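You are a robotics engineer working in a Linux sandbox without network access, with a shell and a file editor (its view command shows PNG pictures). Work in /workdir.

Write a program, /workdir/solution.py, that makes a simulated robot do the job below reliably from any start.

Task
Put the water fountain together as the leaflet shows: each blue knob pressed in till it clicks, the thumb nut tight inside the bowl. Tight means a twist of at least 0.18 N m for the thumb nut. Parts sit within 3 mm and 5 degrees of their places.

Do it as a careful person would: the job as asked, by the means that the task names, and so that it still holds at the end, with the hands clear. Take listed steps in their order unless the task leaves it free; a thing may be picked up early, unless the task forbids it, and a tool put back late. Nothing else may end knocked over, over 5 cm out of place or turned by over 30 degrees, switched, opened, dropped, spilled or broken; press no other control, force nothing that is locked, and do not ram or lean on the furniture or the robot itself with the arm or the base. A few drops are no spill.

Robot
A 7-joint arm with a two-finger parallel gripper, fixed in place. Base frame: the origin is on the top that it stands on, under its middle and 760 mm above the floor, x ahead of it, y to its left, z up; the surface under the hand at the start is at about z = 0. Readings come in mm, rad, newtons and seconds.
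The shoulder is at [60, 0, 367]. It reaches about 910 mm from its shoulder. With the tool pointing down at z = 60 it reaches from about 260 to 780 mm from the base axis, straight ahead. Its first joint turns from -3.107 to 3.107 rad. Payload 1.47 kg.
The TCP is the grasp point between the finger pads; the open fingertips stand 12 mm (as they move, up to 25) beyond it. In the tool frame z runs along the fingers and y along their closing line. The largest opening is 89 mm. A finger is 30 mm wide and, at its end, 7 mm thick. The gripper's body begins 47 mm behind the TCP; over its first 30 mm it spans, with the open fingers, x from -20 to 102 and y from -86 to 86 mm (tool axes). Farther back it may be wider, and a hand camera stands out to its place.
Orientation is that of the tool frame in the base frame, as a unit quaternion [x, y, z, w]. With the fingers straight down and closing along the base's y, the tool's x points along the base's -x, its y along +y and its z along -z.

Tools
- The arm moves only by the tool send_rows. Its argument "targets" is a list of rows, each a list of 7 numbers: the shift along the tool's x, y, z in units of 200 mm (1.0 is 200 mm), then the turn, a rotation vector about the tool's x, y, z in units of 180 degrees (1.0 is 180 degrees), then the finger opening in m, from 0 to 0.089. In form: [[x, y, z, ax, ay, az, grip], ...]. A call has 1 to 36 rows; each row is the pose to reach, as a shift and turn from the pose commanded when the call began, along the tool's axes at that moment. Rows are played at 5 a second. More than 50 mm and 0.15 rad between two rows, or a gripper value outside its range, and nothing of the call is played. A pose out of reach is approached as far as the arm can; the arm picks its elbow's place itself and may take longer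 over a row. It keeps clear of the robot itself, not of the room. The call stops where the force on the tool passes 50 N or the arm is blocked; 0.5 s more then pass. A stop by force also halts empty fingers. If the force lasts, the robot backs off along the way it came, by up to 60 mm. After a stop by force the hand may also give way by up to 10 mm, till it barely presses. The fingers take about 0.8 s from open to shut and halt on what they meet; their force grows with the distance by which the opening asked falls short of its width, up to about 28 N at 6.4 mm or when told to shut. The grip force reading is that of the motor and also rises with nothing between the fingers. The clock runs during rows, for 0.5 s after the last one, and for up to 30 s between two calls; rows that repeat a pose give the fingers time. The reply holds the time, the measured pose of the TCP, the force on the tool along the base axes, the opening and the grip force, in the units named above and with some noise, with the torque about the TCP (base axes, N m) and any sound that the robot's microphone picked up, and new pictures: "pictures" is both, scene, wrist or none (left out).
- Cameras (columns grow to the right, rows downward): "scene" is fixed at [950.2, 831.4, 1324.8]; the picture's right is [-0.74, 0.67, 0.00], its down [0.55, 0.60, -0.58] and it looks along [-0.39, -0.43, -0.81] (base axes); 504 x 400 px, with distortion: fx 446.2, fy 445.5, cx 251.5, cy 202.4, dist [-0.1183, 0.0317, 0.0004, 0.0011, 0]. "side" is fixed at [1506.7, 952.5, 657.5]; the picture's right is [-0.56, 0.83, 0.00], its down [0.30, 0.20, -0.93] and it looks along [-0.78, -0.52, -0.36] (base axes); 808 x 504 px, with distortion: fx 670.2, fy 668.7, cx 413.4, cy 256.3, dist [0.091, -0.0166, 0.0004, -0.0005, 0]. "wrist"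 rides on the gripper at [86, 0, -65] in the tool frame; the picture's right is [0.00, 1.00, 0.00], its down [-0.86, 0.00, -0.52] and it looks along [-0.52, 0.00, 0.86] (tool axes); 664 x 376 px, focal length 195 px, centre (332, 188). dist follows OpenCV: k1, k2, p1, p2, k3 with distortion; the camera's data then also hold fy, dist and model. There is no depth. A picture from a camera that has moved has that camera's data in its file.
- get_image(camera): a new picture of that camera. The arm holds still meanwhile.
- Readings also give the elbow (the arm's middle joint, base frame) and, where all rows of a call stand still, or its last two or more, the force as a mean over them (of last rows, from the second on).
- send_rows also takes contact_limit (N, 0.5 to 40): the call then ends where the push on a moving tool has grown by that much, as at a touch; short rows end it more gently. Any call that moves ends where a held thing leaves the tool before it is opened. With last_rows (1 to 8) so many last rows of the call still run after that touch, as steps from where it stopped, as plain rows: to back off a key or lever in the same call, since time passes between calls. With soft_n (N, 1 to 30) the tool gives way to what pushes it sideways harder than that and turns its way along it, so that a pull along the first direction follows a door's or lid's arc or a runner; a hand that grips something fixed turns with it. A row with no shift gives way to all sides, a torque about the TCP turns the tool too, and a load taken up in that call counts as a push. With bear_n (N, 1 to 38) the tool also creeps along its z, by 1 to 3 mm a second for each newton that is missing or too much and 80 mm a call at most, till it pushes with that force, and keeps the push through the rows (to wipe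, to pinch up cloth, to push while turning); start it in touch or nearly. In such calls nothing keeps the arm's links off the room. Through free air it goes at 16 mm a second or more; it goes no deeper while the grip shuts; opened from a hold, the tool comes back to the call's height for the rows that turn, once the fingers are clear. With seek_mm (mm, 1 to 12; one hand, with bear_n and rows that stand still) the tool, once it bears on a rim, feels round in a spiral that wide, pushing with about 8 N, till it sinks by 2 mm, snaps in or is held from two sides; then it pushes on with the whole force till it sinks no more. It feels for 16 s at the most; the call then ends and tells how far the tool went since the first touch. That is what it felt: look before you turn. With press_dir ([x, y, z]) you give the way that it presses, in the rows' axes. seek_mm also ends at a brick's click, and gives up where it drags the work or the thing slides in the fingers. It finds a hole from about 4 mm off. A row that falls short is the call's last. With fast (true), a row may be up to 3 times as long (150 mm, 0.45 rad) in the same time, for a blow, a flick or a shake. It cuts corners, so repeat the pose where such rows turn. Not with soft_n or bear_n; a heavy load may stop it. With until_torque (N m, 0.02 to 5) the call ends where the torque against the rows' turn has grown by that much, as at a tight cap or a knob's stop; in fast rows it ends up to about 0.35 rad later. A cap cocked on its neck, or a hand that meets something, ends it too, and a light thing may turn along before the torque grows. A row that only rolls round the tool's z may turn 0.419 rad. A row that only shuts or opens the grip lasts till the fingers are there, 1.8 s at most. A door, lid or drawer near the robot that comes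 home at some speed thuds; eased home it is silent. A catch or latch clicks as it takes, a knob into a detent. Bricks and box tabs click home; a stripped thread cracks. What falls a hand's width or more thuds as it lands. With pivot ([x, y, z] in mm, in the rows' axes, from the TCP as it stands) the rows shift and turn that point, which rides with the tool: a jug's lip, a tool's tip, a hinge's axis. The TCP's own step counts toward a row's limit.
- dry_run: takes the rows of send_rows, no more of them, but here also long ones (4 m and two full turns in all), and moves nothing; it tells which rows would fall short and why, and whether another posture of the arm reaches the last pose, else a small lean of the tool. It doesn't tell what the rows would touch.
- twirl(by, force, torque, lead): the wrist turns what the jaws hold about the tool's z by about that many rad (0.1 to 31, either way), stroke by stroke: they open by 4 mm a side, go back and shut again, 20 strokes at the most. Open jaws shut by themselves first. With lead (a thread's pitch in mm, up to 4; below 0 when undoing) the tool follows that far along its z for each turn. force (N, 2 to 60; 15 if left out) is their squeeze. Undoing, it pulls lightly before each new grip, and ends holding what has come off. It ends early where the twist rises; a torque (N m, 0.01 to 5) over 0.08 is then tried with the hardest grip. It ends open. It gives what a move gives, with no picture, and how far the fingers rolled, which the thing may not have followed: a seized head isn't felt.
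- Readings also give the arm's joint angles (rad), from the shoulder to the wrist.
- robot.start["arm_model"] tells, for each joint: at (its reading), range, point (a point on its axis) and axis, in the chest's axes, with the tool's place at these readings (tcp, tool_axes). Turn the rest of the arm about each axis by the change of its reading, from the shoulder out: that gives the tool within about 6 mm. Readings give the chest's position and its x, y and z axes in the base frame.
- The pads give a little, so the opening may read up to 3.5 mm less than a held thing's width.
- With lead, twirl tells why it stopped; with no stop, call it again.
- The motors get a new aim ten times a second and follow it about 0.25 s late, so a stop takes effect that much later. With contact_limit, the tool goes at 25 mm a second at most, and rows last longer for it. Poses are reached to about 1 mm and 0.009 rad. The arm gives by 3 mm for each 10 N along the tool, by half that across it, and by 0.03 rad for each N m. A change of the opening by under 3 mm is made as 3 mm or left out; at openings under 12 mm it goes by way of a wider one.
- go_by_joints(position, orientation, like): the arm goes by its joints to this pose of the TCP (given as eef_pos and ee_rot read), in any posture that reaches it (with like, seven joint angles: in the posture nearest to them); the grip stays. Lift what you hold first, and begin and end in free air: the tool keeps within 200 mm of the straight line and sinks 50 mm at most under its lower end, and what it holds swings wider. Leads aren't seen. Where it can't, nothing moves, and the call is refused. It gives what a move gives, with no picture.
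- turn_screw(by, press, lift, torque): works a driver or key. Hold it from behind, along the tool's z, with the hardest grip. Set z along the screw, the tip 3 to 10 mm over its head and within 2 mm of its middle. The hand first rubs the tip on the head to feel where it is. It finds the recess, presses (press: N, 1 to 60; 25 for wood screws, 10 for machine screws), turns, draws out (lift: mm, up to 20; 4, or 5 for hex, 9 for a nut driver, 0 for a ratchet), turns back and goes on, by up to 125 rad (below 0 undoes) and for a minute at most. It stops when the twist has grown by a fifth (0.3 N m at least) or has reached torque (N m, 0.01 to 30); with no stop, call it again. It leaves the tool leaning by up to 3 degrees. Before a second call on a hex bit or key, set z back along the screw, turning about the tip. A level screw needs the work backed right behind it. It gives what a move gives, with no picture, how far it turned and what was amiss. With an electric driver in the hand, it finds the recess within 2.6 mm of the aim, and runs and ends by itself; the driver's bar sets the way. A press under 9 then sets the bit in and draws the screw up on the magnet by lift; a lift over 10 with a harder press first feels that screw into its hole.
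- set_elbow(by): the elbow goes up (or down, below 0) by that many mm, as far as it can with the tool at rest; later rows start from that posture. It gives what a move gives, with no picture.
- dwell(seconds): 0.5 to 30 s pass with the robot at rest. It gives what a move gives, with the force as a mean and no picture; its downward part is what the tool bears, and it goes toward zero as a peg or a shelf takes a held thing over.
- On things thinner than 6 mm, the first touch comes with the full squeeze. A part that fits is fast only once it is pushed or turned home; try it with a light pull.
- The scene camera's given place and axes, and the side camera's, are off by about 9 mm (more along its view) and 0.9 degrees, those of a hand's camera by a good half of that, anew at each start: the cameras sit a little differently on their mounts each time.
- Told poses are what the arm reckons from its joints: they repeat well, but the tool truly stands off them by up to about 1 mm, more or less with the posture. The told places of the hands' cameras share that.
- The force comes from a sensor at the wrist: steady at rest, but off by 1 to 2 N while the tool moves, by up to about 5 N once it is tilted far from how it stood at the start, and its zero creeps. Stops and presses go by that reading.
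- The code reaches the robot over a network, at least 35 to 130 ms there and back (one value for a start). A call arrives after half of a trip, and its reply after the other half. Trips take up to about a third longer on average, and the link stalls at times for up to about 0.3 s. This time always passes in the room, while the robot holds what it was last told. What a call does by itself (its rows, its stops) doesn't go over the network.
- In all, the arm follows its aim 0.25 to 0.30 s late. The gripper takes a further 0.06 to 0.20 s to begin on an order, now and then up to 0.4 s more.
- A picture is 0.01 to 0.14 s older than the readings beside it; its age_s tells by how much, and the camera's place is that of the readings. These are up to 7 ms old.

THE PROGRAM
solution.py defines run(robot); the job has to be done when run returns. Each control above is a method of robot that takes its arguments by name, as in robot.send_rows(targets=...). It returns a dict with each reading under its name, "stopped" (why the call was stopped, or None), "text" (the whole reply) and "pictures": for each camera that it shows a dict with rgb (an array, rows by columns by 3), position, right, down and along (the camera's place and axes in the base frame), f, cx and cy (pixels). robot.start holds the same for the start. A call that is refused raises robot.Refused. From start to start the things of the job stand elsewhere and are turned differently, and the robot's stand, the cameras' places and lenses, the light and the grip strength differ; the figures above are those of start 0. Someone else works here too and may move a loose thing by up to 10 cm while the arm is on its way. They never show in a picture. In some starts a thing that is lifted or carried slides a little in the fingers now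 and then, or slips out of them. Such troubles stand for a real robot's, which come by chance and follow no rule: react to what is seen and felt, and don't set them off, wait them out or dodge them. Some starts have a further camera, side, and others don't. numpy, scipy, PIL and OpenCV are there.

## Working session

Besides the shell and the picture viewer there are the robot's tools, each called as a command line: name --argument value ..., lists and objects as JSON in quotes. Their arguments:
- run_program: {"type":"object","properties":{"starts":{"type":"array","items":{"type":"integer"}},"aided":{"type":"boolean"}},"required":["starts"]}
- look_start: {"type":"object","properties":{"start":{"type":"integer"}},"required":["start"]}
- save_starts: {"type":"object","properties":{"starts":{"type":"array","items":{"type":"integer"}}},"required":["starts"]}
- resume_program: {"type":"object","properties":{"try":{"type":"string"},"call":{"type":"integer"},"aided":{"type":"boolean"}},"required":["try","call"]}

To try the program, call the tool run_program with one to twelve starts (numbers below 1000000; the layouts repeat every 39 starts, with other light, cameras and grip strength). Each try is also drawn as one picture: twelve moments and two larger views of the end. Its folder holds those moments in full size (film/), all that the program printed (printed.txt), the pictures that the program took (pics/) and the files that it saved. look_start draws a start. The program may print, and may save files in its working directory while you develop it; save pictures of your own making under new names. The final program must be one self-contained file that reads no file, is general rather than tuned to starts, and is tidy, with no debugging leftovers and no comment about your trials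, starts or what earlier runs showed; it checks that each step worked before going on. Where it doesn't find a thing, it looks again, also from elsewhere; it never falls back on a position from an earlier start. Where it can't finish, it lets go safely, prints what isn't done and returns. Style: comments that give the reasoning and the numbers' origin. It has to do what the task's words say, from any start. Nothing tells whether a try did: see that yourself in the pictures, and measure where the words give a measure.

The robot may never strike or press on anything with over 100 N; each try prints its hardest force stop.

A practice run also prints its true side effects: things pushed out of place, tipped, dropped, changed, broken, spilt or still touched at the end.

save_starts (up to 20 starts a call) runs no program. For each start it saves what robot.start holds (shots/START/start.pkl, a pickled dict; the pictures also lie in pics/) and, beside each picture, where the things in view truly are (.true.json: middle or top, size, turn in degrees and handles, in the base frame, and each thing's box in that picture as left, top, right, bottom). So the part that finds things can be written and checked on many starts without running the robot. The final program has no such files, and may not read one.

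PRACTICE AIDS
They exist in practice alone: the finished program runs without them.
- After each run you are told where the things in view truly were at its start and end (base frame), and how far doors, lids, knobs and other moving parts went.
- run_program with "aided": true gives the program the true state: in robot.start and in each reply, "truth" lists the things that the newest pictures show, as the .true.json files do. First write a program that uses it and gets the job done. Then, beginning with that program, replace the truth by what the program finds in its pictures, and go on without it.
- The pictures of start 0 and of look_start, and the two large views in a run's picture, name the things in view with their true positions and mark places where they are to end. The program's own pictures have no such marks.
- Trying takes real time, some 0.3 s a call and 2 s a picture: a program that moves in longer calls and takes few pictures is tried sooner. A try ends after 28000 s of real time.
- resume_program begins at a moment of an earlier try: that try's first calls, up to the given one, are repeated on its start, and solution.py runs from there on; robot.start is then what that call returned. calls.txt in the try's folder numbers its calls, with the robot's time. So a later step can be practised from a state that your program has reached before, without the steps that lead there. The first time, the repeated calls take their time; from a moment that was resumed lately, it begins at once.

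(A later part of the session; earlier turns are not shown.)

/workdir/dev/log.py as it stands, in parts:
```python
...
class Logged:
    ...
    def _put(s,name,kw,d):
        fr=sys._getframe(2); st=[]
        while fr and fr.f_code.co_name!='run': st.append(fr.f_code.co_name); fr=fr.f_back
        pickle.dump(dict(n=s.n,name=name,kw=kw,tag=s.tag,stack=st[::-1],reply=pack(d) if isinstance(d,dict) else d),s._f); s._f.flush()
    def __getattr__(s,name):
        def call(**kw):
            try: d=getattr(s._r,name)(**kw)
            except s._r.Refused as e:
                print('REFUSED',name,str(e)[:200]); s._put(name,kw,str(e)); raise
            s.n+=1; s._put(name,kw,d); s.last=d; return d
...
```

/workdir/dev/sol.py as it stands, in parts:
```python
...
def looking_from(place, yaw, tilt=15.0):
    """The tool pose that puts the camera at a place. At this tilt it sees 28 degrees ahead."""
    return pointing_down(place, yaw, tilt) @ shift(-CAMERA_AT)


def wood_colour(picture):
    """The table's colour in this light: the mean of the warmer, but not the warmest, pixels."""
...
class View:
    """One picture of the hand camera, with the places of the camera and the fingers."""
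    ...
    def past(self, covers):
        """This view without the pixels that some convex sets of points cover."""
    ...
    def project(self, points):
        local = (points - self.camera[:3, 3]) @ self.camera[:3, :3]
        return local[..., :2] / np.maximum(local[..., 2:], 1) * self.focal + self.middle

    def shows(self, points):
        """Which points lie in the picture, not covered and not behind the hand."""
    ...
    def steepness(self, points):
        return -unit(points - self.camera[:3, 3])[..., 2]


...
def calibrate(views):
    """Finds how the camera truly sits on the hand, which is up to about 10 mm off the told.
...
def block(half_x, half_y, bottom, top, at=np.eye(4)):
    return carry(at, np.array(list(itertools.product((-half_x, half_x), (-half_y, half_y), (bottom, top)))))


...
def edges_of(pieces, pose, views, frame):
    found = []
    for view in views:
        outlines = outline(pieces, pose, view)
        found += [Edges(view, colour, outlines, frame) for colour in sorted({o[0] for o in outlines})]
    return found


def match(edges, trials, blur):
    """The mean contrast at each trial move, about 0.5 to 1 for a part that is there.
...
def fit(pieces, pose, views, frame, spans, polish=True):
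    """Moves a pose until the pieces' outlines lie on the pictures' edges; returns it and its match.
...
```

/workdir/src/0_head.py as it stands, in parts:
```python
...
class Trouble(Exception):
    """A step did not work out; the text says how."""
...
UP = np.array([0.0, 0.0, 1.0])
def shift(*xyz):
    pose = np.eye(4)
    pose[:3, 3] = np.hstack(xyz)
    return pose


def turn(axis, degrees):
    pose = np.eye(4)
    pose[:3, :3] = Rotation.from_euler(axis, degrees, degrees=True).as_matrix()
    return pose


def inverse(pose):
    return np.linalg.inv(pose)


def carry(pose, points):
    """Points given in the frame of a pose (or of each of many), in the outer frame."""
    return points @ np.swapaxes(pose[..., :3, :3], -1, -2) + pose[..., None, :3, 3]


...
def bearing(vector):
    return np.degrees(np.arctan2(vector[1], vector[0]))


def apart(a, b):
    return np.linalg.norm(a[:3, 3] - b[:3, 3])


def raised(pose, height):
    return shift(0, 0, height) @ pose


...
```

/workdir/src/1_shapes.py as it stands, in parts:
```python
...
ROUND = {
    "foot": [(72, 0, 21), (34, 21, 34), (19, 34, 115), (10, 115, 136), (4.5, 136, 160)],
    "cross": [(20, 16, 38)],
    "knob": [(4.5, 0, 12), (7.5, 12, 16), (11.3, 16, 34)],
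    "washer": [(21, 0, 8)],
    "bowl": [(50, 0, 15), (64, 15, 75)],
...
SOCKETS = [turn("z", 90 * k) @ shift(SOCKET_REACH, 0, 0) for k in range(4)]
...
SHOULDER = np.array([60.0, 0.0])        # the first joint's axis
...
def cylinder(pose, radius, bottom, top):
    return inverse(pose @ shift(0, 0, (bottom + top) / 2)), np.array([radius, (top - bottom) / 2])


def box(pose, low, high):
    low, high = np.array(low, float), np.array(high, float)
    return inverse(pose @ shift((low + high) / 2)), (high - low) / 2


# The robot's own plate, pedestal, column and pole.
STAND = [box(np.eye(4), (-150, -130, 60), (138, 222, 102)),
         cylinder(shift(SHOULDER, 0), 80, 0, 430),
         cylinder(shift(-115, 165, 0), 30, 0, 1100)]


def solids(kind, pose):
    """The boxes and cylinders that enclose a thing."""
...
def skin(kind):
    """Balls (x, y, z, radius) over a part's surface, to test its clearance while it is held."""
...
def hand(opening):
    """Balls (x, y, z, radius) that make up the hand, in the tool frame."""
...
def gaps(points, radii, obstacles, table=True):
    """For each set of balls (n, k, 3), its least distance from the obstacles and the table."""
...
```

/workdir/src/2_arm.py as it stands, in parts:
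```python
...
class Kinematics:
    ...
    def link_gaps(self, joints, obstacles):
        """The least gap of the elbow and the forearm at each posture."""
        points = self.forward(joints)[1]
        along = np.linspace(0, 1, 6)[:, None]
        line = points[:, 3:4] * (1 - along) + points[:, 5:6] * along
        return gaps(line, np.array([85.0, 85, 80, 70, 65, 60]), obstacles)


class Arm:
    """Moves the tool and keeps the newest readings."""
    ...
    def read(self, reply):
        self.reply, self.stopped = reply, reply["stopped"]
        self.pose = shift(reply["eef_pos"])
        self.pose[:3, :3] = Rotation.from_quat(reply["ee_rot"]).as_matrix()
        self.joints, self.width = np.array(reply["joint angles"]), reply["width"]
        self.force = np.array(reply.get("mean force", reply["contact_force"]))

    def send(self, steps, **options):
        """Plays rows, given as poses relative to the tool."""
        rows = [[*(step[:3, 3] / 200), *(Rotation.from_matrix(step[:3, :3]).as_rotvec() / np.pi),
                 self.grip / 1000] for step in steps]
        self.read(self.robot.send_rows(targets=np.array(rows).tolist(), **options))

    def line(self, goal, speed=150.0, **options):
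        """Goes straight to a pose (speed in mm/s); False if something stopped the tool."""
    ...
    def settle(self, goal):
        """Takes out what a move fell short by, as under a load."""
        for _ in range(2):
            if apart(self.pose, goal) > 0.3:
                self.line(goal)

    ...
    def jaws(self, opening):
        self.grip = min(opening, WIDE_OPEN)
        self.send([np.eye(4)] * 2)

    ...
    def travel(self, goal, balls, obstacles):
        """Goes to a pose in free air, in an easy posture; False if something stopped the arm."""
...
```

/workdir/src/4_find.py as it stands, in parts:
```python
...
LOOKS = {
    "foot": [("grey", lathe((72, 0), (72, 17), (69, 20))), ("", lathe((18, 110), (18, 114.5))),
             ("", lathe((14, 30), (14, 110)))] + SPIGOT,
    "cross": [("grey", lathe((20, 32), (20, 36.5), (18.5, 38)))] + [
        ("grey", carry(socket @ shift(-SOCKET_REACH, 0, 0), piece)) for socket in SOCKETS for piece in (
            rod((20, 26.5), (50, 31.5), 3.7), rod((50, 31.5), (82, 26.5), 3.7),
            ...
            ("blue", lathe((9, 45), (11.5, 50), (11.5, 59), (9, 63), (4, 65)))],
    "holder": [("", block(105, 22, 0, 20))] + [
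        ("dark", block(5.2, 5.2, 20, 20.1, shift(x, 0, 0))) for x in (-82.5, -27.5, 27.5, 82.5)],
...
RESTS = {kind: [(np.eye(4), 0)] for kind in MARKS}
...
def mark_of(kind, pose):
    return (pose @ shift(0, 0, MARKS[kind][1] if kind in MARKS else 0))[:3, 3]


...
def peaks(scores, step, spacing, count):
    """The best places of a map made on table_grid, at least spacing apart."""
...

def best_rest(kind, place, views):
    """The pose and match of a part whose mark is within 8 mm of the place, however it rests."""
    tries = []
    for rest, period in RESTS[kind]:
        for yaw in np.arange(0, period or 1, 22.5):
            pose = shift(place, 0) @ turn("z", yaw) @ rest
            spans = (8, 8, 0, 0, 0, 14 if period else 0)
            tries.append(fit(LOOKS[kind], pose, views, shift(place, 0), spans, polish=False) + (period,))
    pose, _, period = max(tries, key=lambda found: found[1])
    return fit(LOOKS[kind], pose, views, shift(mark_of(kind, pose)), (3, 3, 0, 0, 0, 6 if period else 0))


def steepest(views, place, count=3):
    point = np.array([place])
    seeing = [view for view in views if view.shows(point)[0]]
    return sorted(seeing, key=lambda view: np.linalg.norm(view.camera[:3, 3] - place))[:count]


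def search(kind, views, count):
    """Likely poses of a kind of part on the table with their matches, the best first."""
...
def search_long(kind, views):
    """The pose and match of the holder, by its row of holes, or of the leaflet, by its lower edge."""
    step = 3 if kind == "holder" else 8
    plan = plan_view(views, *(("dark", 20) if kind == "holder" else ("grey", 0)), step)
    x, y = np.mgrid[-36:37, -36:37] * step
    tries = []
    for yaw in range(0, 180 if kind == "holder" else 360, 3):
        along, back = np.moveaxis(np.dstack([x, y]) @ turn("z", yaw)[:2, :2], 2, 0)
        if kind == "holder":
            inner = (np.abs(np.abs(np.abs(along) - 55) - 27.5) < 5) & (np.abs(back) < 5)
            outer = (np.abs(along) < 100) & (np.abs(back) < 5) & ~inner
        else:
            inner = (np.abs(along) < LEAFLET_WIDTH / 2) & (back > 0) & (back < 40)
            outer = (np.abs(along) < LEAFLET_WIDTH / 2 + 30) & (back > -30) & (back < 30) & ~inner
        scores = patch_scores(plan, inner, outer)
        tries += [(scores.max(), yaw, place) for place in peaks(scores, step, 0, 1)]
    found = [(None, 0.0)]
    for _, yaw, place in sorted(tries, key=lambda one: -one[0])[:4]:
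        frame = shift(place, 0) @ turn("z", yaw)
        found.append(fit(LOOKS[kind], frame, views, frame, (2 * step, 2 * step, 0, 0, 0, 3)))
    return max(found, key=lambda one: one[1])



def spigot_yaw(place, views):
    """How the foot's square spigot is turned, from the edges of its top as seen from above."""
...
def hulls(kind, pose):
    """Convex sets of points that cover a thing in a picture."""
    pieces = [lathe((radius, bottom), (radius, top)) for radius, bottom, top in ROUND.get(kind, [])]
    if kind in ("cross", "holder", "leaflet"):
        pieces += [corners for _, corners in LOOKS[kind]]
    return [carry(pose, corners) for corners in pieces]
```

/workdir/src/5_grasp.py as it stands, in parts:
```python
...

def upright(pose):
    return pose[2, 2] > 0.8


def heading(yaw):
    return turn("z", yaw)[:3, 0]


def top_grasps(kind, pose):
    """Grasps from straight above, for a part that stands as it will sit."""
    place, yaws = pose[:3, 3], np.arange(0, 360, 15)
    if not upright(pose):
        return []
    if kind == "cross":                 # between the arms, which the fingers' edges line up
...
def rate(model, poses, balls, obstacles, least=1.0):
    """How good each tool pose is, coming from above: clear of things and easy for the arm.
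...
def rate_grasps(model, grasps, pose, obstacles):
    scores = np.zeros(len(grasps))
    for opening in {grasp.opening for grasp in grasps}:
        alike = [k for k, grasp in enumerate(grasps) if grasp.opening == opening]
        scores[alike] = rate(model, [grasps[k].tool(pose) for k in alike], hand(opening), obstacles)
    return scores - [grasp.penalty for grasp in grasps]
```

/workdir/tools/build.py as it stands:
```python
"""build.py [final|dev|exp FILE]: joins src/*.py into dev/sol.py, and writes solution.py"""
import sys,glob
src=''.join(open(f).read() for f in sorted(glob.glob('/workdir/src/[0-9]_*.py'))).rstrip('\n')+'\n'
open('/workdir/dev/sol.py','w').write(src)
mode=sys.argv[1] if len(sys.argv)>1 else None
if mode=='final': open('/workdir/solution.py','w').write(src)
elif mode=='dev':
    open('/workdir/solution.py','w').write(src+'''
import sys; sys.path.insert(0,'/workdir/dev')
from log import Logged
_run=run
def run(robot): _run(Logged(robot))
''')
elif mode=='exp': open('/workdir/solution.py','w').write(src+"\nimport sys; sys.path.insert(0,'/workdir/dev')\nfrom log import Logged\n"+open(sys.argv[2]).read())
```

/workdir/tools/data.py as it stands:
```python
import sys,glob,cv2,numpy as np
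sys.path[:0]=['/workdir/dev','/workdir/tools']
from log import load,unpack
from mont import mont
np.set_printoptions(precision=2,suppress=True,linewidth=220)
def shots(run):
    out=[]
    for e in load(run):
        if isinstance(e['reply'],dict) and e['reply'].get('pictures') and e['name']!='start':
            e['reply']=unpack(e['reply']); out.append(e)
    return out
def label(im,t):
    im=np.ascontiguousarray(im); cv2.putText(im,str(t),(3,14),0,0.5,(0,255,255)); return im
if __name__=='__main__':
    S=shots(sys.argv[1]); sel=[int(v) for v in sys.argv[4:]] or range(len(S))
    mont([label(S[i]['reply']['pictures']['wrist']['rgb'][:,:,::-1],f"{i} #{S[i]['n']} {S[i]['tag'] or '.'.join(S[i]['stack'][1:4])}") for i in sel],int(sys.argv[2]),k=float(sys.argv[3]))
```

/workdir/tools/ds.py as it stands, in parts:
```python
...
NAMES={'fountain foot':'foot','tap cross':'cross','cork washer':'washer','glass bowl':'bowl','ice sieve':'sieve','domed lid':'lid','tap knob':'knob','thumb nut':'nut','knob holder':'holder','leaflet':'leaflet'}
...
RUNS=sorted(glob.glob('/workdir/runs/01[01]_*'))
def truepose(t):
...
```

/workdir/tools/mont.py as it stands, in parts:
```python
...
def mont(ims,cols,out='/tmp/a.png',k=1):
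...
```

View /tmp/a.png

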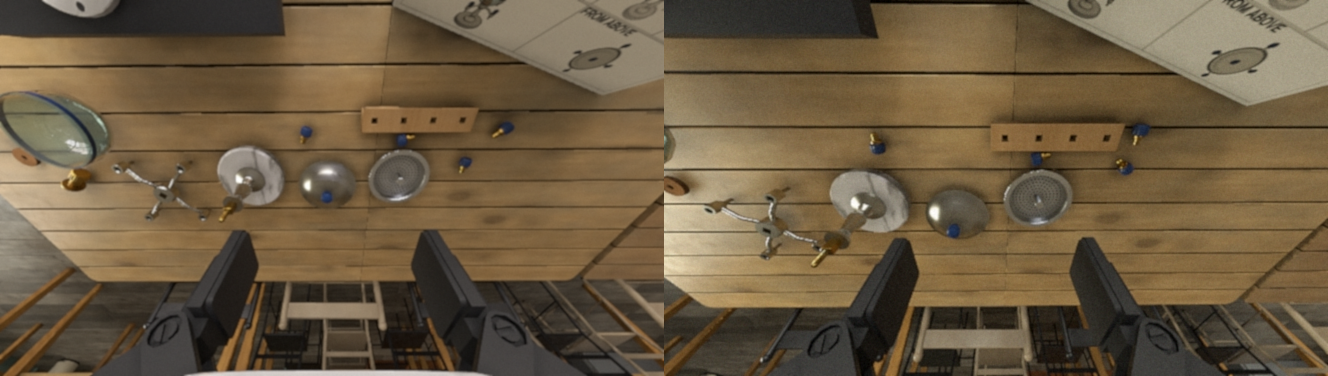

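```bash
cd /workdir; python - <<'E'
def sub(f,a,b):
    s=open(f).read(); assert s.count(a)==1,(f,a,s.count(a)); open(f,'w').write(s.replace(a,b))
sub('src/1_shapes.py','''# The robot's own plate, pedestal, column and pole.
STAND = [box(np.eye(4), (-150, -130, 60), (138, 222, 102)),
         cylinder(shift(SHOULDER, 0), 80, 0, 430),
         cylinder(shift(-115, 165, 0), 30, 0, 1100)]
''','''# The robot's own column, and the plate and pole that carry it.
COLUMN = cylinder(shift(SHOULDER, 0), 80, 0, 430)
STAND = [COLUMN, box(np.eye(4), (-150, -130, 60), (138, 222, 102)),
         cylinder(shift(-115, 165, 0), 30, 0, 1100)]
''')
sub('src/2_arm.py','''        """The least gap of the elbow and the forearm at each posture."""
''','''        """The least gap of the elbow and the forearm; off its column the robot keeps by itself."""
        obstacles = [solid for solid in obstacles if solid is not COLUMN]
''')
sub('dev/log.py','''        while fr and fr.f_code.co_name!='run': st.append(fr.f_code.co_name); fr=fr.f_back
        pickle.dump(dict(n=s.n,''','''        B=None
        while fr and fr.f_code.co_name!='run':
            st.append(fr.f_code.co_name); o=fr.f_locals.get('self'); fr=fr.f_back
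            o=getattr(o,'bench',o)
            if type(o).__name__=='Bench': B=o
        state=B and dict(things=[(t.kind,t.pose.copy(),t.seated,t is B.held) for t in B.things],mount=B.mount,wood=B.wood,hold=B.hold)
        pickle.dump(dict(state=state,n=s.n,''')
E
cat > src/6_bench.py <<'E'


# ------------------------------------------------------------------ what is where on the table

# How many there are of each part, in an order that finds the most telling ones first.
STOCK = {"foot": 1, "lid": 1, "cross": 1, "bowl": 1, "sieve": 1, "washer": 1, "nut": 1, "knob": 4}
# Under this match a thing is taken not to be there. Small things blur, so they match less well.
LEAST_MATCH = {"foot": 0.25, "lid": 0.3, "cross": 0.25, "bowl": 0.22, "sieve": 0.35, "washer": 0.27,
               "nut": 0.22, "knob": 0.12, "holder": 0.35, "leaflet": 0.2}
# Camera places and yaws that between them see all the table that the arm reaches.
SURVEY = [((330, 520, 430), 15), ((400, 230, 430), 0), ((400, -40, 430), 0), ((320, -330, 430), -15),
          ((640, -150, 290), -50), ((640, 300, 290), 50)]
# Before the first look, anything as tall as the foot or the leaflet may stand anywhere.
UNKNOWN = [box(np.eye(4), (-100, -700, 0), (800, 900, 165)), box(np.eye(4), (-100, 230, 0), (180, 900, 240))]
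# Someone may have moved a loose part, so the hand travels over the tallest, the bowl.
LOOSE_LAYER = box(np.eye(4), (-100, -700, 0), (800, 900, 60))


class Thing:
    def __init__(self, kind, pose):
        self.kind, self.pose, self.seated = kind, pose, kind == "foot"


class Bench:
    """What is known of the things, and the looking that keeps it true."""

    def __init__(self, arm):
        self.arm, self.things = arm, []
        self.held, self.hold = None, None       # the part in the hand and its pose in the tool frame
        self.wood, self.mount = None, np.eye(4)

    def all(self, kind, seated=None):
        return [thing for thing in self.things if thing.kind == kind and seated in (None, thing.seated)]

    def one(self, kind):
        return self.all(kind)[0]

    def obstacles(self, *but):
        return STAND + [solid for thing in self.things if thing not in (self.held, *but)
                        for solid in solids(thing.kind, thing.pose)]

    def balls(self):
        """The hand with what it holds."""
        if not self.held:
            return hand(self.arm.width)
        part = skin(self.held.kind)
        part[:, :3] = carry(self.hold, part[:, :3])
        return np.vstack([hand(self.arm.width), part])

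    def go(self, goal):
        obstacles = self.obstacles() + ([LOOSE_LAYER] if self.all("foot") else UNKNOWN)
        if not self.arm.travel(goal, self.balls(), obstacles):
            raise Trouble(f"the arm did not get through: {self.arm.stopped}")

    def look(self):
        self.arm.send([np.eye(4)], pictures="wrist")
        picture = self.arm.reply["pictures"]["wrist"]
        if self.wood is None:
            self.wood = wood_colour(picture)
        if self.held:
            self.held.pose = self.arm.pose @ self.hold
        return View(picture, self.arm.pose, self.arm.width, self.wood, self.mount)

    def look_from(self, *poses):
        """A picture from the easiest of some tool poses."""
        scores = rate(self.arm.model, poses, self.balls(), self.obstacles(), least=12)
        if not np.isfinite(scores.max()):
            raise Trouble("there is no room to look")
        self.go(poses[scores.argmax()])
        return self.look()

    def look_down(self, place, tilt=15.0):
        return self.look_from(*(looking_from(place, yaw, tilt) for yaw in range(0, 360, 15)))

    def uncluttered(self, views, *but):
        """The views without what the known things cover, but for some."""
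        covers = [hull for thing in self.things if thing not in but for hull in hulls(thing.kind, thing.pose)]
        return [view.past(covers) for view in views]

    def identify(self, views):
        """Searches the views for the things whose places are not known."""
        for kind, count in STOCK.items():
            lacking = count - len(self.all(kind))
            for pose, score in search(kind, self.uncluttered(views), lacking + 3) if lacking else ():
                taken = [solid for thing in self.things if thing.kind in STOCK
                         for solid in solids(thing.kind, thing.pose)]
                free = gaps(mark_of(kind, pose)[None, None], np.zeros(1), taken, table=False)[0] > 0
                if free and score > LEAST_MATCH[kind] and len(self.all(kind)) < count:
                    self.things.append(Thing(kind, pose))
        for kind in ("holder", "leaflet"):
            if not self.all(kind):
                pose, score = search_long(kind, self.uncluttered(views))
                if score > LEAST_MATCH[kind]:
                    self.things.append(Thing(kind, pose))

    def lacking(self):
        return [kind for kind, count in STOCK.items() if len(self.all(kind)) < count]

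    def tour(self, aside):
        views = []
        for place, yaw in SURVEY:
            self.go(looking_from(np.add(place, aside), yaw))
            views.append(self.look())
        return views

    def first_survey(self):
        """Finds all things, how the camera sits on the hand, and the foot to a fraction of a mm."""
        views = self.tour((0, 0, 0))
        self.mount = calibrate(views)
        self.identify(views)
        if not self.all("foot"):
            self.survey()
        foot, close = self.one("foot"), []
        place = foot.pose[:3, 3]
        away = bearing(place[:2] - SHOULDER)
        for side in (-1, 1):
            for camera in ((0, 0, 250), 70 * heading(away + 60 * side) + 290 * UP):
                close.append(self.look_from(*(looking_from(place + camera, away + side * yaw)
                                              for yaw in (60, 75, 90))))
        self.mount = calibrate(views + close)
        foot.pose = fit(LOOKS["foot"][:1], foot.pose, close, foot.pose, (6, 6, 0, 0, 0, 0))[0]
        foot.pose = shift(foot.pose[:3, 3]) @ turn("z", spigot_yaw(foot.pose[:3, 3], close[::2]))
        self.things = [foot]
        self.identify(views + close)
        if self.lacking():
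            self.survey()

    def survey(self):
        """Looks over the table again, from other places each time, till all parts are found."""
        views = []
        for aside in ((0, 0, 0), (60, 110, 0), (-50, -110, 0)):
            views += self.tour(aside)
            self.things = [thing for thing in self.things if thing.seated or thing.kind == "leaflet"]
            self.identify(views)
            if not self.lacking():
                return
        raise Trouble(f"no {' and no '.join(self.lacking())} is to be seen")

    def refit(self, thing, views):
        """Measures a loose thing anew where it should be; False if it is not there."""
        views = self.uncluttered(views, thing)
        if thing.kind == "holder":
            pose, score = fit(LOOKS["holder"], thing.pose, views, thing.pose, (5, 5, 0, 0, 0, 3))
        else:
            pose, score = best_rest(thing.kind, mark_of(thing.kind, thing.pose)[:2], views, thing.pose)
        if score > LEAST_MATCH[thing.kind]:
            thing.pose = pose
        return score > LEAST_MATCH[thing.kind]

    def watch(self, view, target):
        """Brings the target and the loose things beside it up to date from a picture.

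        What is not where it was is searched for in the picture. A neighbour that is not found
        there is left in its old place, to be on the safe side.
        """
        gone = []
        for thing in self.things:
            if thing.seated or thing.kind == "leaflet":
                continue
            mark = mark_of(thing.kind, thing.pose)[None]
            plain = view.steepness(mark)[0] > 0.7 and self.uncluttered([view], thing)[0].shows(mark)[0]
            if (thing is target or plain) and not self.refit(thing, [view]):
                gone.append(thing)
        if gone:
            self.things = [thing for thing in self.things if thing not in gone]
            self.identify([view])
            self.things += [thing for thing in gone if thing is not target
                            and len(self.all(thing.kind)) < STOCK.get(thing.kind, 1)]
E
cat > src/7_job.py <<'E'


# ------------------------------------------------------------------------------------ the job

# The leaflet's order. For each part: the height of its seat over the table, and how far over the
# seat it is clear of what it goes onto (the stud ends at 160, the bowl's rim at 220).
SEATS = {"cross": (99, 57), "knob": (125, 22), "washer": (137, 35), "bowl": (145, 27),
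         "nut": (149.5, 85), "sieve": (204, 28), "lid": (216, 20)}
HOVER = 105.0           # the hand looks at a part from this far over the grasp


def touched(arm):
    return bool(arm.stopped)


class Job:
    def __init__(self, robot):
        self.robot, self.arm = robot, Arm(robot)
        self.bench = Bench(self.arm)

    # ---- taking and laying down

    def best_grasp(self, things, family, *ignored):
        best = (-np.inf, None, None)
        for thing in things:
            grasps = family(thing.kind, thing.pose)
            if grasps:
                scores = rate_grasps(self.arm.model, grasps, thing.pose, self.bench.obstacles(thing, *ignored))
                best = max(best, (scores.max(), thing, grasps[scores.argmax()]), key=lambda one: one[0])
        return best[1:]

    def choose(self, kind):
        """The next thing to take, its grasp, and how to lay it down (None: it goes to its seat)."""
        things = self.bench.all(kind, seated=False)
        for family, rest in ((top_grasps, None), (leaning_grasps, np.eye(4) if kind == "nut" else None),
                             (freeing_grasps, RESTS[kind][0][0])):
            thing, grasp = self.best_grasp(things, family)
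            if thing:
                return thing, grasp, rest
        # Each of them is hemmed in, so the nearest other part that opens a way is moved aside.
        others = [thing for thing in self.bench.things if thing.kind in SEATS and not thing.seated]
        for other in sorted(others, key=lambda other: min(apart(other.pose, thing.pose) for thing in things)):
            for family in (top_grasps, freeing_grasps):
                thing, grasp = self.best_grasp([other], family)
                if thing and any(self.best_grasp(things, way, other)[0] for way in (top_grasps, freeing_grasps)):
                    return thing, grasp, np.eye(4) if upright(thing.pose) else RESTS[thing.kind][0][0]
        raise Trouble(f"the fingers cannot get at the {kind}")

    def still_good(self, thing, grasp, planned):
        if thing not in self.bench.things or apart(grasp.tool(thing.pose), planned) > 15:
            return False
        tool = grasp.tool(thing.pose)
        return (tool[:3, :3].T @ planned[:3, :3]).trace() > 2.9 and np.isfinite(
            rate(self.arm.model, [tool], hand(grasp.opening), self.bench.obstacles(thing), least=0)[0])

    def take(self, thing, grasp):
        """Takes a part and lifts it; False if a close look calls for another plan."""
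        arm, bench, planned = self.arm, self.bench, grasp.tool(thing.pose)
        bench.go(raised(planned, HOVER))
        arm.jaws(grasp.opening)
        high = bench.look()
        bench.watch(high, thing)
        if not self.still_good(thing, grasp, planned):
            return False
        arm.line(raised(grasp.tool(thing.pose), HOVER))
        if not arm.line(raised(grasp.tool(thing.pose), 35), contact_limit=6):
            raise Trouble(f"the hand met something over the {thing.kind}")
        if not bench.refit(thing, [bench.look()]) or not self.still_good(thing, grasp, planned):
            arm.line(raised(arm.pose, HOVER - 35))
            return False
        tool = grasp.tool(thing.pose)
        arm.line(raised(tool, 35))
        if not arm.line(tool, contact_limit=6) and apart(arm.pose, tool) > 2:
            raise Trouble(f"the fingers met something beside the {thing.kind}")
        arm.jaws(0)
        if abs(arm.width - grasp.width) > 3:
            raise Trouble(f"the fingers closed to {arm.width:.0f} mm on the {thing.kind}")
        bench.held, bench.hold = thing, grasp.hold
        self.grasp = grasp
        if not arm.line(raised(arm.pose, HOVER), speed=80):
            raise Trouble(f"the {thing.kind} did not come up: {arm.stopped}")
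        return True

    def release(self, rise):
        arm, bench = self.arm, self.bench
        bench.held.pose, bench.held = arm.pose @ bench.hold, None
        arm.jaws(self.grasp.opening)
        arm.line(raised(arm.pose, rise), speed=80)

    def best_place(self, poses, obstacles, penalties=0.0):
        """Of some poses for the held part, the index of the one that suits the arm best."""
        tools = [pose @ inverse(self.bench.hold) for pose in poses]
        scores = rate(self.arm.model, tools, hand(self.grasp.opening), obstacles, least=0) - penalties
        return int(scores.argmax()) if np.isfinite(scores.max()) else None

    def lay_down(self, rest):
        """Sets the held part down where it has the most room, with its lower end away from the arm."""
        arm, bench = self.arm, self.bench
        spots = np.array([(x, y, 20.0) for x in range(330, 640, 30) for y in range(-400, 640, 40)])
        room = np.minimum(gaps(spots[:, None], np.array([170.0]), bench.obstacles(), table=False), 0)
        merit = (room - 0.4 * np.abs(np.linalg.norm(spots[:, :2] - SHOULDER, axis=1) - 480)
                 - 0.05 * np.linalg.norm(spots - arm.pose[:3, 3], axis=1))
        for spot in spots[np.argsort(-merit)[:8], :2]:
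            yaws = np.arange(-180, 180, 15)
            poses = [shift(spot, 0) @ turn("z", bearing(SHOULDER - spot) + yaw) @ rest for yaw in yaws]
            best = self.best_place(poses, bench.obstacles(), 0 if upright(rest) else (yaws / 60) ** 2)
            if best is not None:
                break
        else:
            raise Trouble(f"there is no room to lay the {bench.held.kind} down")
        thing, pose = bench.held, poses[best]
        bench.go(raised(pose @ inverse(bench.hold), HOVER))
        bench.look()
        arm.line(raised(pose @ inverse(bench.hold), 25), contact_limit=6)
        arm.line(raised(pose @ inverse(bench.hold), -4), speed=10, contact_limit=3)
        self.release(HOVER)
        thing.pose = pose

    # ---- putting together

    def seats(self, kind):
        """The poses in which a part may sit, one for each way that it can be turned."""
        bench, height = self.bench, SEATS[kind][0]
        bases = [bench.one("foot").pose]
        if kind == "knob":
            cross = bench.one("cross").pose @ shift(0, 0, -SEATS["cross"][0])
            bases = [cross @ socket for socket in SOCKETS if all(
                apart(raised(cross @ socket, height), knob.pose) > 30 for knob in bench.all("knob", seated=True))]
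        return [base @ shift(0, 0, height) @ turn("z", yaw) for base in bases
                for yaw in range(0, 360, 90 if kind == "cross" else 15)]

    def press(self, newtons, **options):
        """Bears straight down with a force."""
        self.arm.send([np.eye(4)] * 10, bear_n=newtons, press_dir=(-self.arm.pose[2, :3]).tolist(), **options)

    def excess(self, seat):
        """How far the held part still is over its seat."""
        return (self.arm.pose @ self.bench.hold)[2, 3] - seat[2, 3]

    def seat(self):
        arm, bench, thing = self.arm, self.bench, self.bench.held
        kind, seats = thing.kind, self.seats(thing.kind)
        fountain = [] if kind == "knob" else [other for other in bench.things if other.seated]
        best = self.best_place([raised(seat, 3) for seat in seats], bench.obstacles(*fountain))
        if best is None:
            raise Trouble(f"the arm cannot bring the {kind} to its seat")
        seat, clear = seats[best], SEATS[kind][1]
        bench.go(raised(seat @ inverse(bench.hold), clear + 25))
        bench.look()
        arm.line(raised(seat @ inverse(bench.hold), clear))
        arm.settle(raised(seat @ inverse(bench.hold), clear))
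        bench.look()
        arm.line(raised(seat @ inverse(bench.hold), -3), speed=15, contact_limit=4)
        arm.rest(pictures="wrist")
        print(kind, "touch", round(self.excess(seat), 1), arm.force)
        if kind == "knob":
            for newtons in (14, 20, 26, 32, 38):
                self.press(newtons, seek_mm=3)
                print(" press", newtons, round(self.excess(seat), 1), arm.reply["text"].split("\n")[-3:] if 0 else "snap" in arm.reply["text"])
                if "snap" in arm.reply["text"]:
                    break
            else:
                raise Trouble("a knob did not click")
        elif kind == "nut":
            self.screw(seat)
        elif self.excess(seat) > 2.5:
            self.press(8, seek_mm=4)
            print(" seek", round(self.excess(seat), 1))
            if self.excess(seat) > 2.5:
                raise Trouble(f"the {kind} does not go home")
        self.release(clear + 25)
        thing.pose, thing.seated = seat, True
        side = bench.look()
        top = bench.look_down(bench.one("foot").pose[:3, 3] + (max(seat[2, 3] + ROUND[kind][-1][2], 160) + 150) * UP, 25)
        if kind in ("cross", "knob"):
            cross = bench.one("cross")
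            cross.pose, score = fit(LOOKS["cross"], cross.pose, [top], cross.pose, (2, 2, 0, 0, 0, 5))

    def screw(self, seat):
        arm = self.arm
        self.press(5)
        print(" nut on stud", round(self.excess(seat), 1))
        for _ in range(8):
            arm.read(self.robot.twirl(by=12.56, force=20, torque=0.25, lead=1.25))
            arm.grip = arm.width
            print(" twirl", round(self.excess(seat), 1), arm.reply["fingers rolled"], arm.stopped, arm.width)
            if arm.stopped:
                break
        arm.jaws(0)
        arm.rest()
        for _ in range(20):
            arm.send([turn("z", 1), turn("z", 2), turn("z", 3)] + [turn("z", 3)] * 3)
            twist = []
            for _ in range(3):
                arm.send([np.eye(4)])
                twist.append(arm.reply["moment"][2])
            print(" twist", np.round(twist, 2))
            if np.mean(twist) > 0.3:
                break

    def add(self, kind):
        """Puts one part of a kind onto the fountain."""
        for _ in range(10):
            if len(self.bench.all(kind)) < STOCK[kind]:
                self.bench.survey()
            thing, grasp, rest = self.choose(kind)
            if not self.take(thing, grasp):
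                print("replan", kind)
                continue
            if rest is None:
                return self.seat()
            self.lay_down(rest)
        raise Trouble(f"the {kind} is not on")


def run(robot):
    job = Job(robot)
    try:
        job.bench.first_survey()
        for kind in SEATS:
            for _ in range(STOCK[kind]):
                job.add(kind)
        print("The fountain is put together.")
    except Trouble as trouble:
        print("Not done:", trouble)
E
python - <<'E'
def sub(f,a,b):
    s=open(f).read(); assert s.count(a)==1,(f,a,s.count(a)); open(f,'w').write(s.replace(a,b))
sub('/workdir/src/4_find.py','''def best_rest(kind, place, views):
    """The pose and match of a part whose mark is within 8 mm of the place, however it rests."""
    tries = []
    for rest, period in RESTS[kind]:
        for yaw in np.arange(0, period or 1, 22.5):
            pose = shift(place, 0) @ turn("z", yaw) @ rest
            spans = (8, 8, 0, 0, 0, 14 if period else 0)
            tries.append(fit(LOOKS[kind], pose, views, shift(place, 0), spans, polish=False) + (period,))
    pose, _, period = max(tries, key=lambda found: found[1])
    return fit(LOOKS[kind], pose, views, shift(mark_of(kind, pose)), (3, 3, 0, 0, 0, 6 if period else 0))
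''','''def best_rest(kind, place, views, known=np.eye(4)):
    """The pose and match of a part whose mark is within 8 mm of the place, however it rests.

    Of the yaws at which it looks the same, it gets the one nearest to a known pose's.
    """
    tries, first = [], bearing(known[:3, 0] if upright(known) else known[:3, 2])
    for rest, period in RESTS[kind]:
        for yaw in first + np.arange(-period / 2, period / 2 or 1, 22.5):
            pose = shift(place, 0) @ turn("z", yaw) @ rest
            spans = (8, 8, 0, 0, 0, 14 if period else 0)
            tries.append(fit(LOOKS[kind], pose, views, shift(place, 0), spans, polish=False) + (period,))
    pose, _, period = max(tries, key=lambda found: found[1])
    for spans in ((3, 3, 0, 0, 0, 10 if period else 0), (2, 2, 0, 0, 0, 8 if period else 0)):
        pose, score = fit(LOOKS[kind], pose, views, shift(mark_of(kind, pose)), spans)
    return pose, score
''')
sub('/workdir/src/5_grasp.py','''def upright(pose):
    return pose[2, 2] > 0.8


def heading(yaw):
    return turn("z", yaw)[:3, 0]


''','')
sub('/workdir/src/0_head.py','''def apart(a, b):''','''def heading(yaw):
    return turn("z", yaw)[:3, 0]


def upright(pose):
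    return pose[2, 2] > 0.8


def apart(a, b):''')
E
python tools/build.py dev; cat > /tmp/t4.py <<'E'
import sys; sys.path.insert(0,'/workdir/tools')
from ds import *
for run in RUNS:
    V=views(run); S=[v for v in V if v.tag in('survey','foot','table')]
    B=Bench(None); t=time.time(); B.identify(S[:4]+S[-3:])
    TT={}
    for v in S:
        for x in v.truth: TT[(x['name'],tuple(x['centre']))]=x
    out=[]
    for th in B.things:
        L=[truepose(x) for x in TT.values() if NAMES[x['name']]==th.kind]
        if not L: out.append(th.kind+'?'); continue
        d=min(np.linalg.norm(mark_of(th.kind,p)-mark_of(th.kind,th.pose)) for p in L)
        out.append(f'{th.kind[:2]}{d:.0f}')
    print(run[-7:],round(time.time()-t,1),*out,B.lacking())
E
python /tmp/t4.py
```

```text
start44 7.1 fo4 li1 cr2 bo0 si0 wa1 nu2 kn2 kn1 kn3 kn2 ho1 le3 []
start47 6.8 fo4 li1 cr1 bo0 si0 wa1 nu1 kn1 kn1 kn0 kn1 ho0 le2 []
start66 6.0 fo4 li1 cr1 bo2 si1 wa1 nu1 kn1 kn3 kn2 kn1 ho0 le3 []
start39 6.3 fo4 li1 cr2 bo1 si1 wa0 nu0 kn1 kn2 kn3 kn1 ho55 le4 []
start40 5.8 fo2 li2 cr3 bo4 si2 wa1 nu1 kn3 kn3 kn2 kn4 ho2 le5 []
start41 6.9 fo5 li1 cr2 bo2 si1 wa1 nu1 kn1 kn1 kn1 kn1 ho1 le3 []
start42 6.4 fo5 li2 cr1 bo2 si3 wa2 nu3 kn1 kn1 kn3 kn1 ho2 le3 []
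start43 6.5 fo4 li1 cr1 bo0 si1 wa1 nu1 kn1 kn1 kn1 kn11 ho1 le5 []
start45 6.1 fo3 li1 cr1 bo2 si0 wa1 nu1 kn1 kn1 kn1 kn1 ho1 le2 []
start46 5.7 fo2 li2 cr1 bo0 si2 wa2 nu3 kn1 kn2 kn2 kn5 ho1 le2 []
start48 5.9 li1 bo1 si0 wa1 nu3 kn1 kn2 kn0 kn2 ho1 le2 ['foot', 'cross']
start49 6.3 fo4 li3 cr4 bo4 si1 wa3 nu4 kn4 kn8 kn4 kn2 ho2 le2 []
start50 7.0 fo4 li1 cr1 bo1 si1 wa2 nu1 kn1 kn1 kn2 kn1 ho0 le4 []
start51 6.9 fo3 li2 cr1 bo0 si2 wa1 nu2 kn2 kn1 kn1 kn2 ho1 le2 []
start52 6.9 fo3 li1 cr1 bo1 si1 wa1 nu1 kn2 kn1 kn1 kn0 ho1 le2 []
```

```bash
cd /workdir; cat > /tmp/t4.py <<'E'
import sys; sys.path.insert(0,'/workdir/tools')
from ds import *
ims=[]
for run in RUNS:
    if run[-2:] not in ('48','39'): continue
    V=views(run); S=[v for v in V if v.tag in('survey','foot','table')]; S=S[:4]+S[-3:]
    for k in ('foot','cross'): print([(mark_of(k,p).round(),round(float(m),2)) for p,m in search(k,S,4)])
    print([ (x['name'],x['centre']) for x in S[1].truth if x['name'] in('fountain foot','tap cross')])
    for v in (S[0],S[1]): ims.append(v.rgb[:,:,::-1]); ims.append((np.clip(v.levels['grey'],0,1)*255).astype(np.uint8))
    p,m=search_long('holder',S); print(p[:3,3],m)
mont(ims,2)
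E
python /tmp/t4.py
```

```text
[(array([383., 197.,  18.]), 0.35), (array([376., 528.,  18.]), 0.14), (array([429., 373.,  18.]), 0.1), (array([ 221., -149.,   18.]), 0.06)]
[(array([452., -12.,  37.]), 0.56), (array([ 570., -420.,   37.]), 0.08), (array([780., 162.,  37.]), 0.05), (array([779., 193.,  37.]), 0.04)]
[('fountain foot', [387.0, 197.0, 80.0]), ('tap cross', [453.0, -10.0, 19.0])]
[268.78 598.76  -0.  ] 0.72770995
[(array([370.,  46.,  18.]), 0.24), (array([381., 371.,  18.]), 0.16), (array([430., 222.,  18.]), 0.11), (array([ 238., -246.,   18.]), 0.05)]
[(array([770.,  46.,  37.]), 0.07), (array([ 570., -560.,   37.]), 0.06), (array([782.,   8.,  37.]), 0.05), (array([270., 531.,  37.]), 0.04)]
[('fountain foot', [372.0, 48.0, 80.0]), ('tap cross', [390.0, -165.0, 19.0])]
[260.85 389.99  -0.  ] 0.5980241
```

View /tmp/a.png

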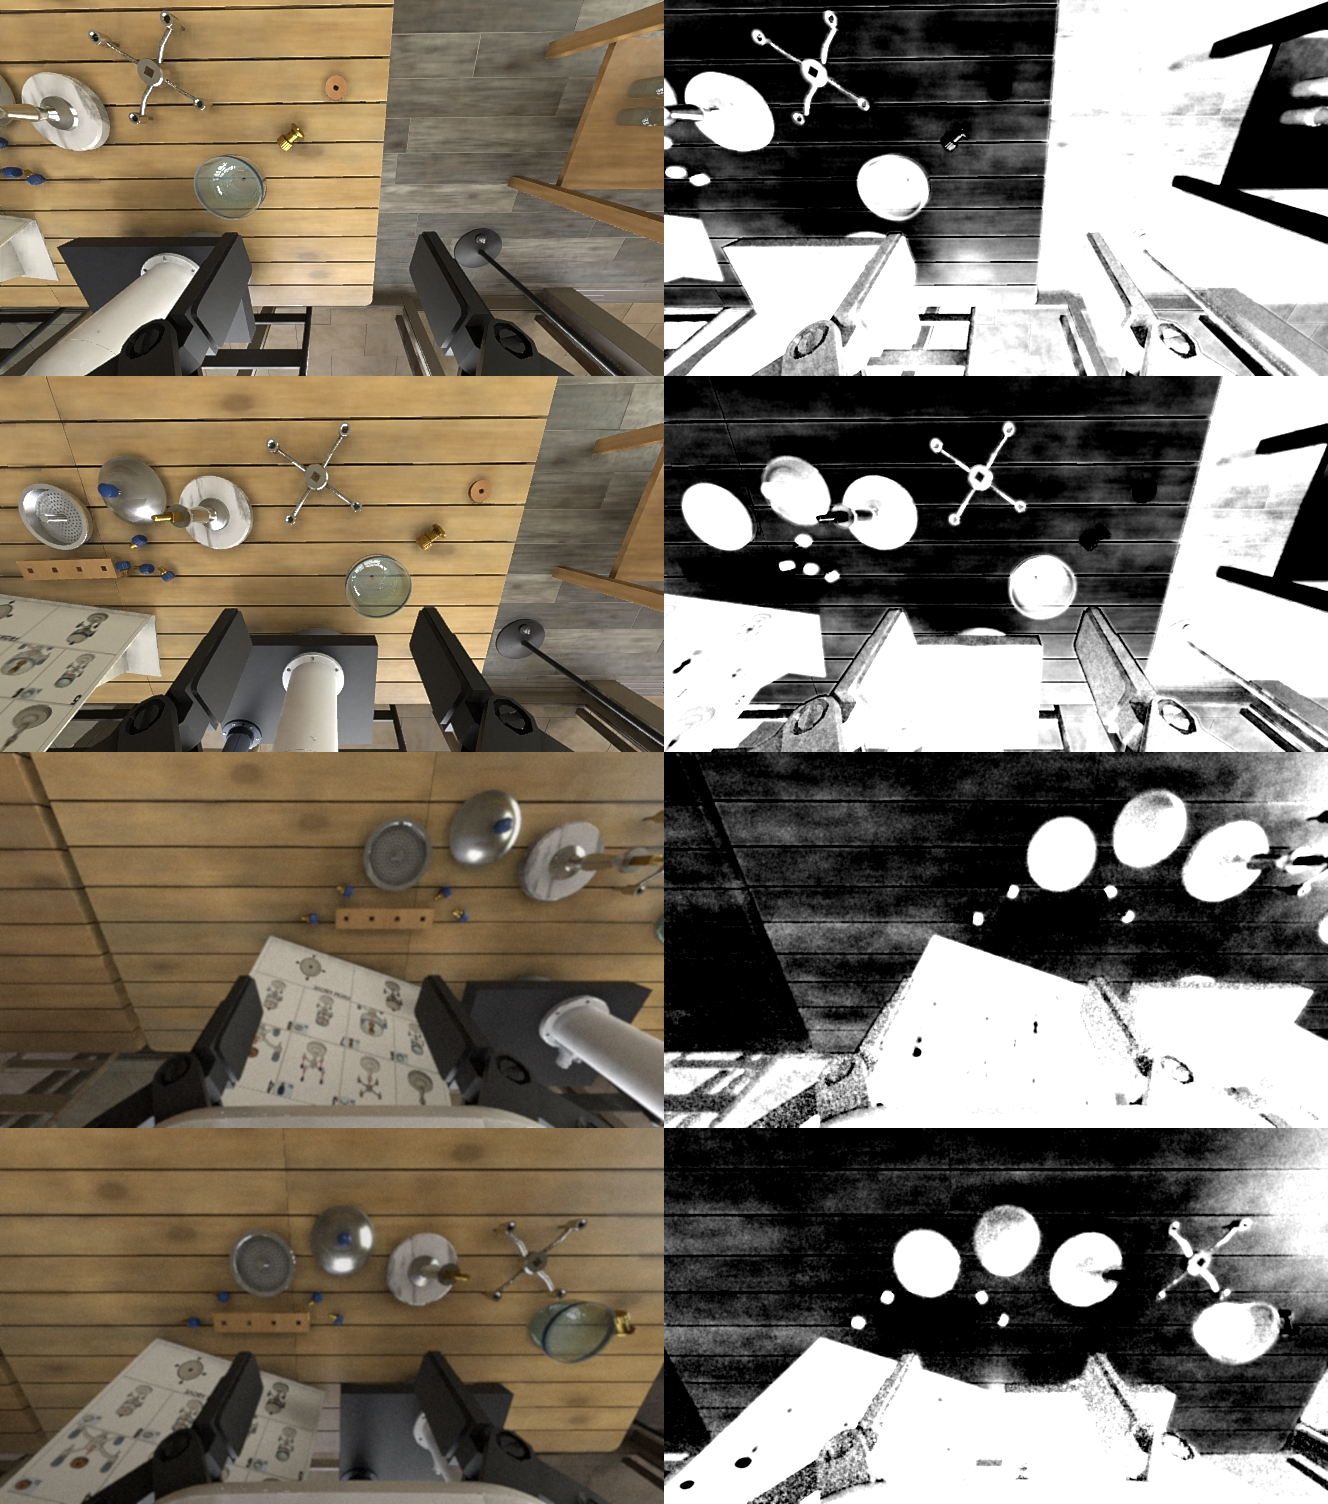

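```bash
cd /workdir; python - <<'E'
def sub(f,a,b):
    s=open(f).read(); assert s.count(a)==1,(f,a,s.count(a)); open(f,'w').write(s.replace(a,b))
sub('src/4_find.py','''def steepest(views, place, count=3):
    point = np.array([place])
    seeing = [view for view in views if view.shows(point)[0]]
    return sorted(seeing, key=lambda view: np.linalg.norm(view.camera[:3, 3] - place))[:count]
''','''def steepest(views, place):
    """The two views that look down on a place best; at a slant the table's sheen looks grey."""
    point = np.array([place])
    seeing = [view for view in views if view.shows(point)[0]]
    return sorted(seeing, key=lambda view: (view.camera[2, 3] - place[2]) / view.steepness(point)[0] ** 4)[:2]
''')
sub('src/4_find.py','''    "holder": [("", block(105, 22, 0, 20))] + [''','''    "holder": [("cork", block(105, 22, 0, 20))] + [''')
sub('src/4_find.py','''        tries += [(scores.max(), yaw, place) for place in peaks(scores, step, 0, 1)]
    found = [(None, 0.0)]
    for _, yaw, place in sorted(tries, key=lambda one: -one[0])[:4]:
        frame = shift(place, 0) @ turn("z", yaw)
        found.append(fit(LOOKS[kind], frame, views, frame, (2 * step, 2 * step, 0, 0, 0, 3)))
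''','''        tries += [(scores.max(), yaw, place) for place in peaks(scores, step, 0, 1)]
    found = [(None, 0.0)]
    for _, yaw, place in sorted(tries, key=lambda one: -one[0])[:3]:
        # A knob in or beside the holder may put the row of holes off by one.
        for along in (-55, 0, 55) if kind == "holder" else (0,):
            frame = shift(place, 0) @ turn("z", yaw) @ shift(along, 0, 0)
            seeing = steepest(views, frame[:3, 3]) if kind == "holder" else views
            found.append(fit(LOOKS[kind], frame, seeing, frame, (2 * step, 2 * step, 0, 0, 0, 3)))
''')
E
cat > /tmp/t4.py <<'E'
import sys; sys.path.insert(0,'/workdir/tools')
from ds import *
ims=[]
for run in RUNS:
    V=views(run); S=[v for v in V if v.tag in('survey','foot','table')]; S=S[:4]+S[-3:]
    B=Bench(None); t=time.time(); B.identify(S)
    TT={}
    for v in S:
        for x in v.truth: TT[(x['name'],tuple(x['centre']))]=x
    out=[]
    for th in B.things:
        L=[truepose(x) for x in TT.values() if NAMES[x['name']]==th.kind]
        if not L: out.append(th.kind+'?'); continue
        d=min(np.linalg.norm(mark_of(th.kind,p)-mark_of(th.kind,th.pose)) for p in L)
        W=steepest(B.uncluttered(S,th),mark_of(th.kind,th.pose)) if th.kind!='leaflet' else S
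        m=match(edges_of(LOOKS[th.kind],th.pose,W,th.pose),np.zeros((1,6)),.7)[0]
        out.append(f'{th.kind[:2]}{d:.0f}/{m*100:.0f}')
        if th.kind=='holder':
            v=W[0]; u=v.project(th.pose[None,:3,3])[0].astype(int); 
            ims.append(cv2.getRectSubPix((np.clip(v.levels['cork']*.5+.3,0,1)*255).astype(np.uint8),(160,80),tuple(map(float,u))))
            out.append(str([round(float(match(edges_of(LOOKS['holder'][:1],th.pose@shift(a,0,0),W,th.pose),np.zeros((1,6)),.7)[0]),2) for a in(-55,0,55)]))
    print(run[-7:],round(time.time()-t,1),*out,B.lacking())
mont(ims,5,k=1.5)
E
python /tmp/t4.py
```

```text
start44 6.9 fo1/62 li1/58 cr2/56 bo1/51 si1/80 wa1/76 nu2/40 kn2/47 kn1/44 kn3/41 kn2/0 ho2/46 [0.14, 0.19, 0.14] le4/55 []
start47 6.4 fo1/59 li1/62 cr0/53 bo0/42 si1/72 wa1/72 nu2/51 kn1/44 kn2/42 kn1/40 kn1/37 ho1/51 [0.16, 0.28, 0.19] le2/47 []
start66 6.2 fo1/58 li1/60 cr1/56 bo2/58 si0/73 wa1/71 nu1/58 kn1/39 kn1/38 kn1/34 kn1/28 ho1/48 [0.17, 0.26, 0.18] le3/43 []
start39 6.4 fo1/59 li1/61 cr2/66 bo1/55 si0/74 wa0/74 nu1/58 kn1/43 kn2/40 kn2/35 kn0/31 ho0/50 [0.19, 0.27, 0.19] le4/42 []
start40 5.9 fo2/60 li2/65 cr3/58 bo4/38 si2/74 wa1/76 nu1/68 kn2/36 kn4/35 kn3/34 kn3/33 ho3/54 [0.22, 0.34, 0.23] le5/55 []
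start41 6.5 fo1/63 li1/55 cr1/56 bo1/55 si1/77 wa1/70 nu2/45 kn1/42 kn2/42 kn1/38 kn2/31 ho1/50 [0.16, 0.23, 0.18] le3/42 []
start42 6.2 fo2/49 li1/57 cr1/52 bo3/61 si2/69 wa2/69 nu3/57 kn1/41 kn1/40 kn1/28 kn2/28 ho2/45 [0.19, 0.31, 0.21] le3/47 []
start43 6.7 fo0/62 li1/61 cr0/67 bo0/51 si1/73 wa1/76 nu1/56 kn1/50 kn1/43 kn1/42 kn12/36 ho0/53 [0.18, 0.28, 0.18] le5/37 []
start45 6.4 fo1/55 li1/60 cr1/61 bo2/52 si1/73 wa1/72 nu1/69 kn1/47 kn1/46 kn2/44 kn1/43 ho0/51 [0.19, 0.31, 0.2] le2/53 []
start46 6.0 fo2/60 li2/67 cr1/64 bo0/41 si2/72 wa2/64 nu3/59 kn1/36 kn1/35 kn3/32 kn5/27 ho1/48 [0.15, 0.26, 0.17] le2/42 []
start48 6.3 fo2/46 li1/58 bo1/47 si0/66 wa1/64 nu2/42 kn0/37 kn2/36 kn0/34 kn1/26 ho1/41 [0.13, 0.21, 0.14] le2/43 ['cross']
start49 5.9 fo2/45 li3/59 cr3/62 bo3/44 si1/63 wa3/66 nu4/62 kn3/36 kn9/32 kn4/29 kn3/26 ho1/48 [0.17, 0.29, 0.2] le3/36 []
start50 6.5 fo2/58 li1/65 cr1/64 bo1/53 si0/72 wa2/74 nu1/58 kn0/47 kn1/45 kn0/36 kn2/34 ho1/52 [0.2, 0.31, 0.21] le4/42 []
start51 6.3 fo1/51 li1/57 cr1/60 bo0/43 si1/65 wa1/71 nu2/34 kn1/41 kn1/40 kn2/36 kn1/31 ho2/46 [0.18, 0.28, 0.17] le2/44 []
start52 6.2 fo0/55 li1/61 cr1/64 bo1/43 si1/71 wa1/62 nu1/55 kn1/39 kn0/33 kn0/33 kn0/0 ho1/48 [0.14, 0.27, 0.18] le2/42 []
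```

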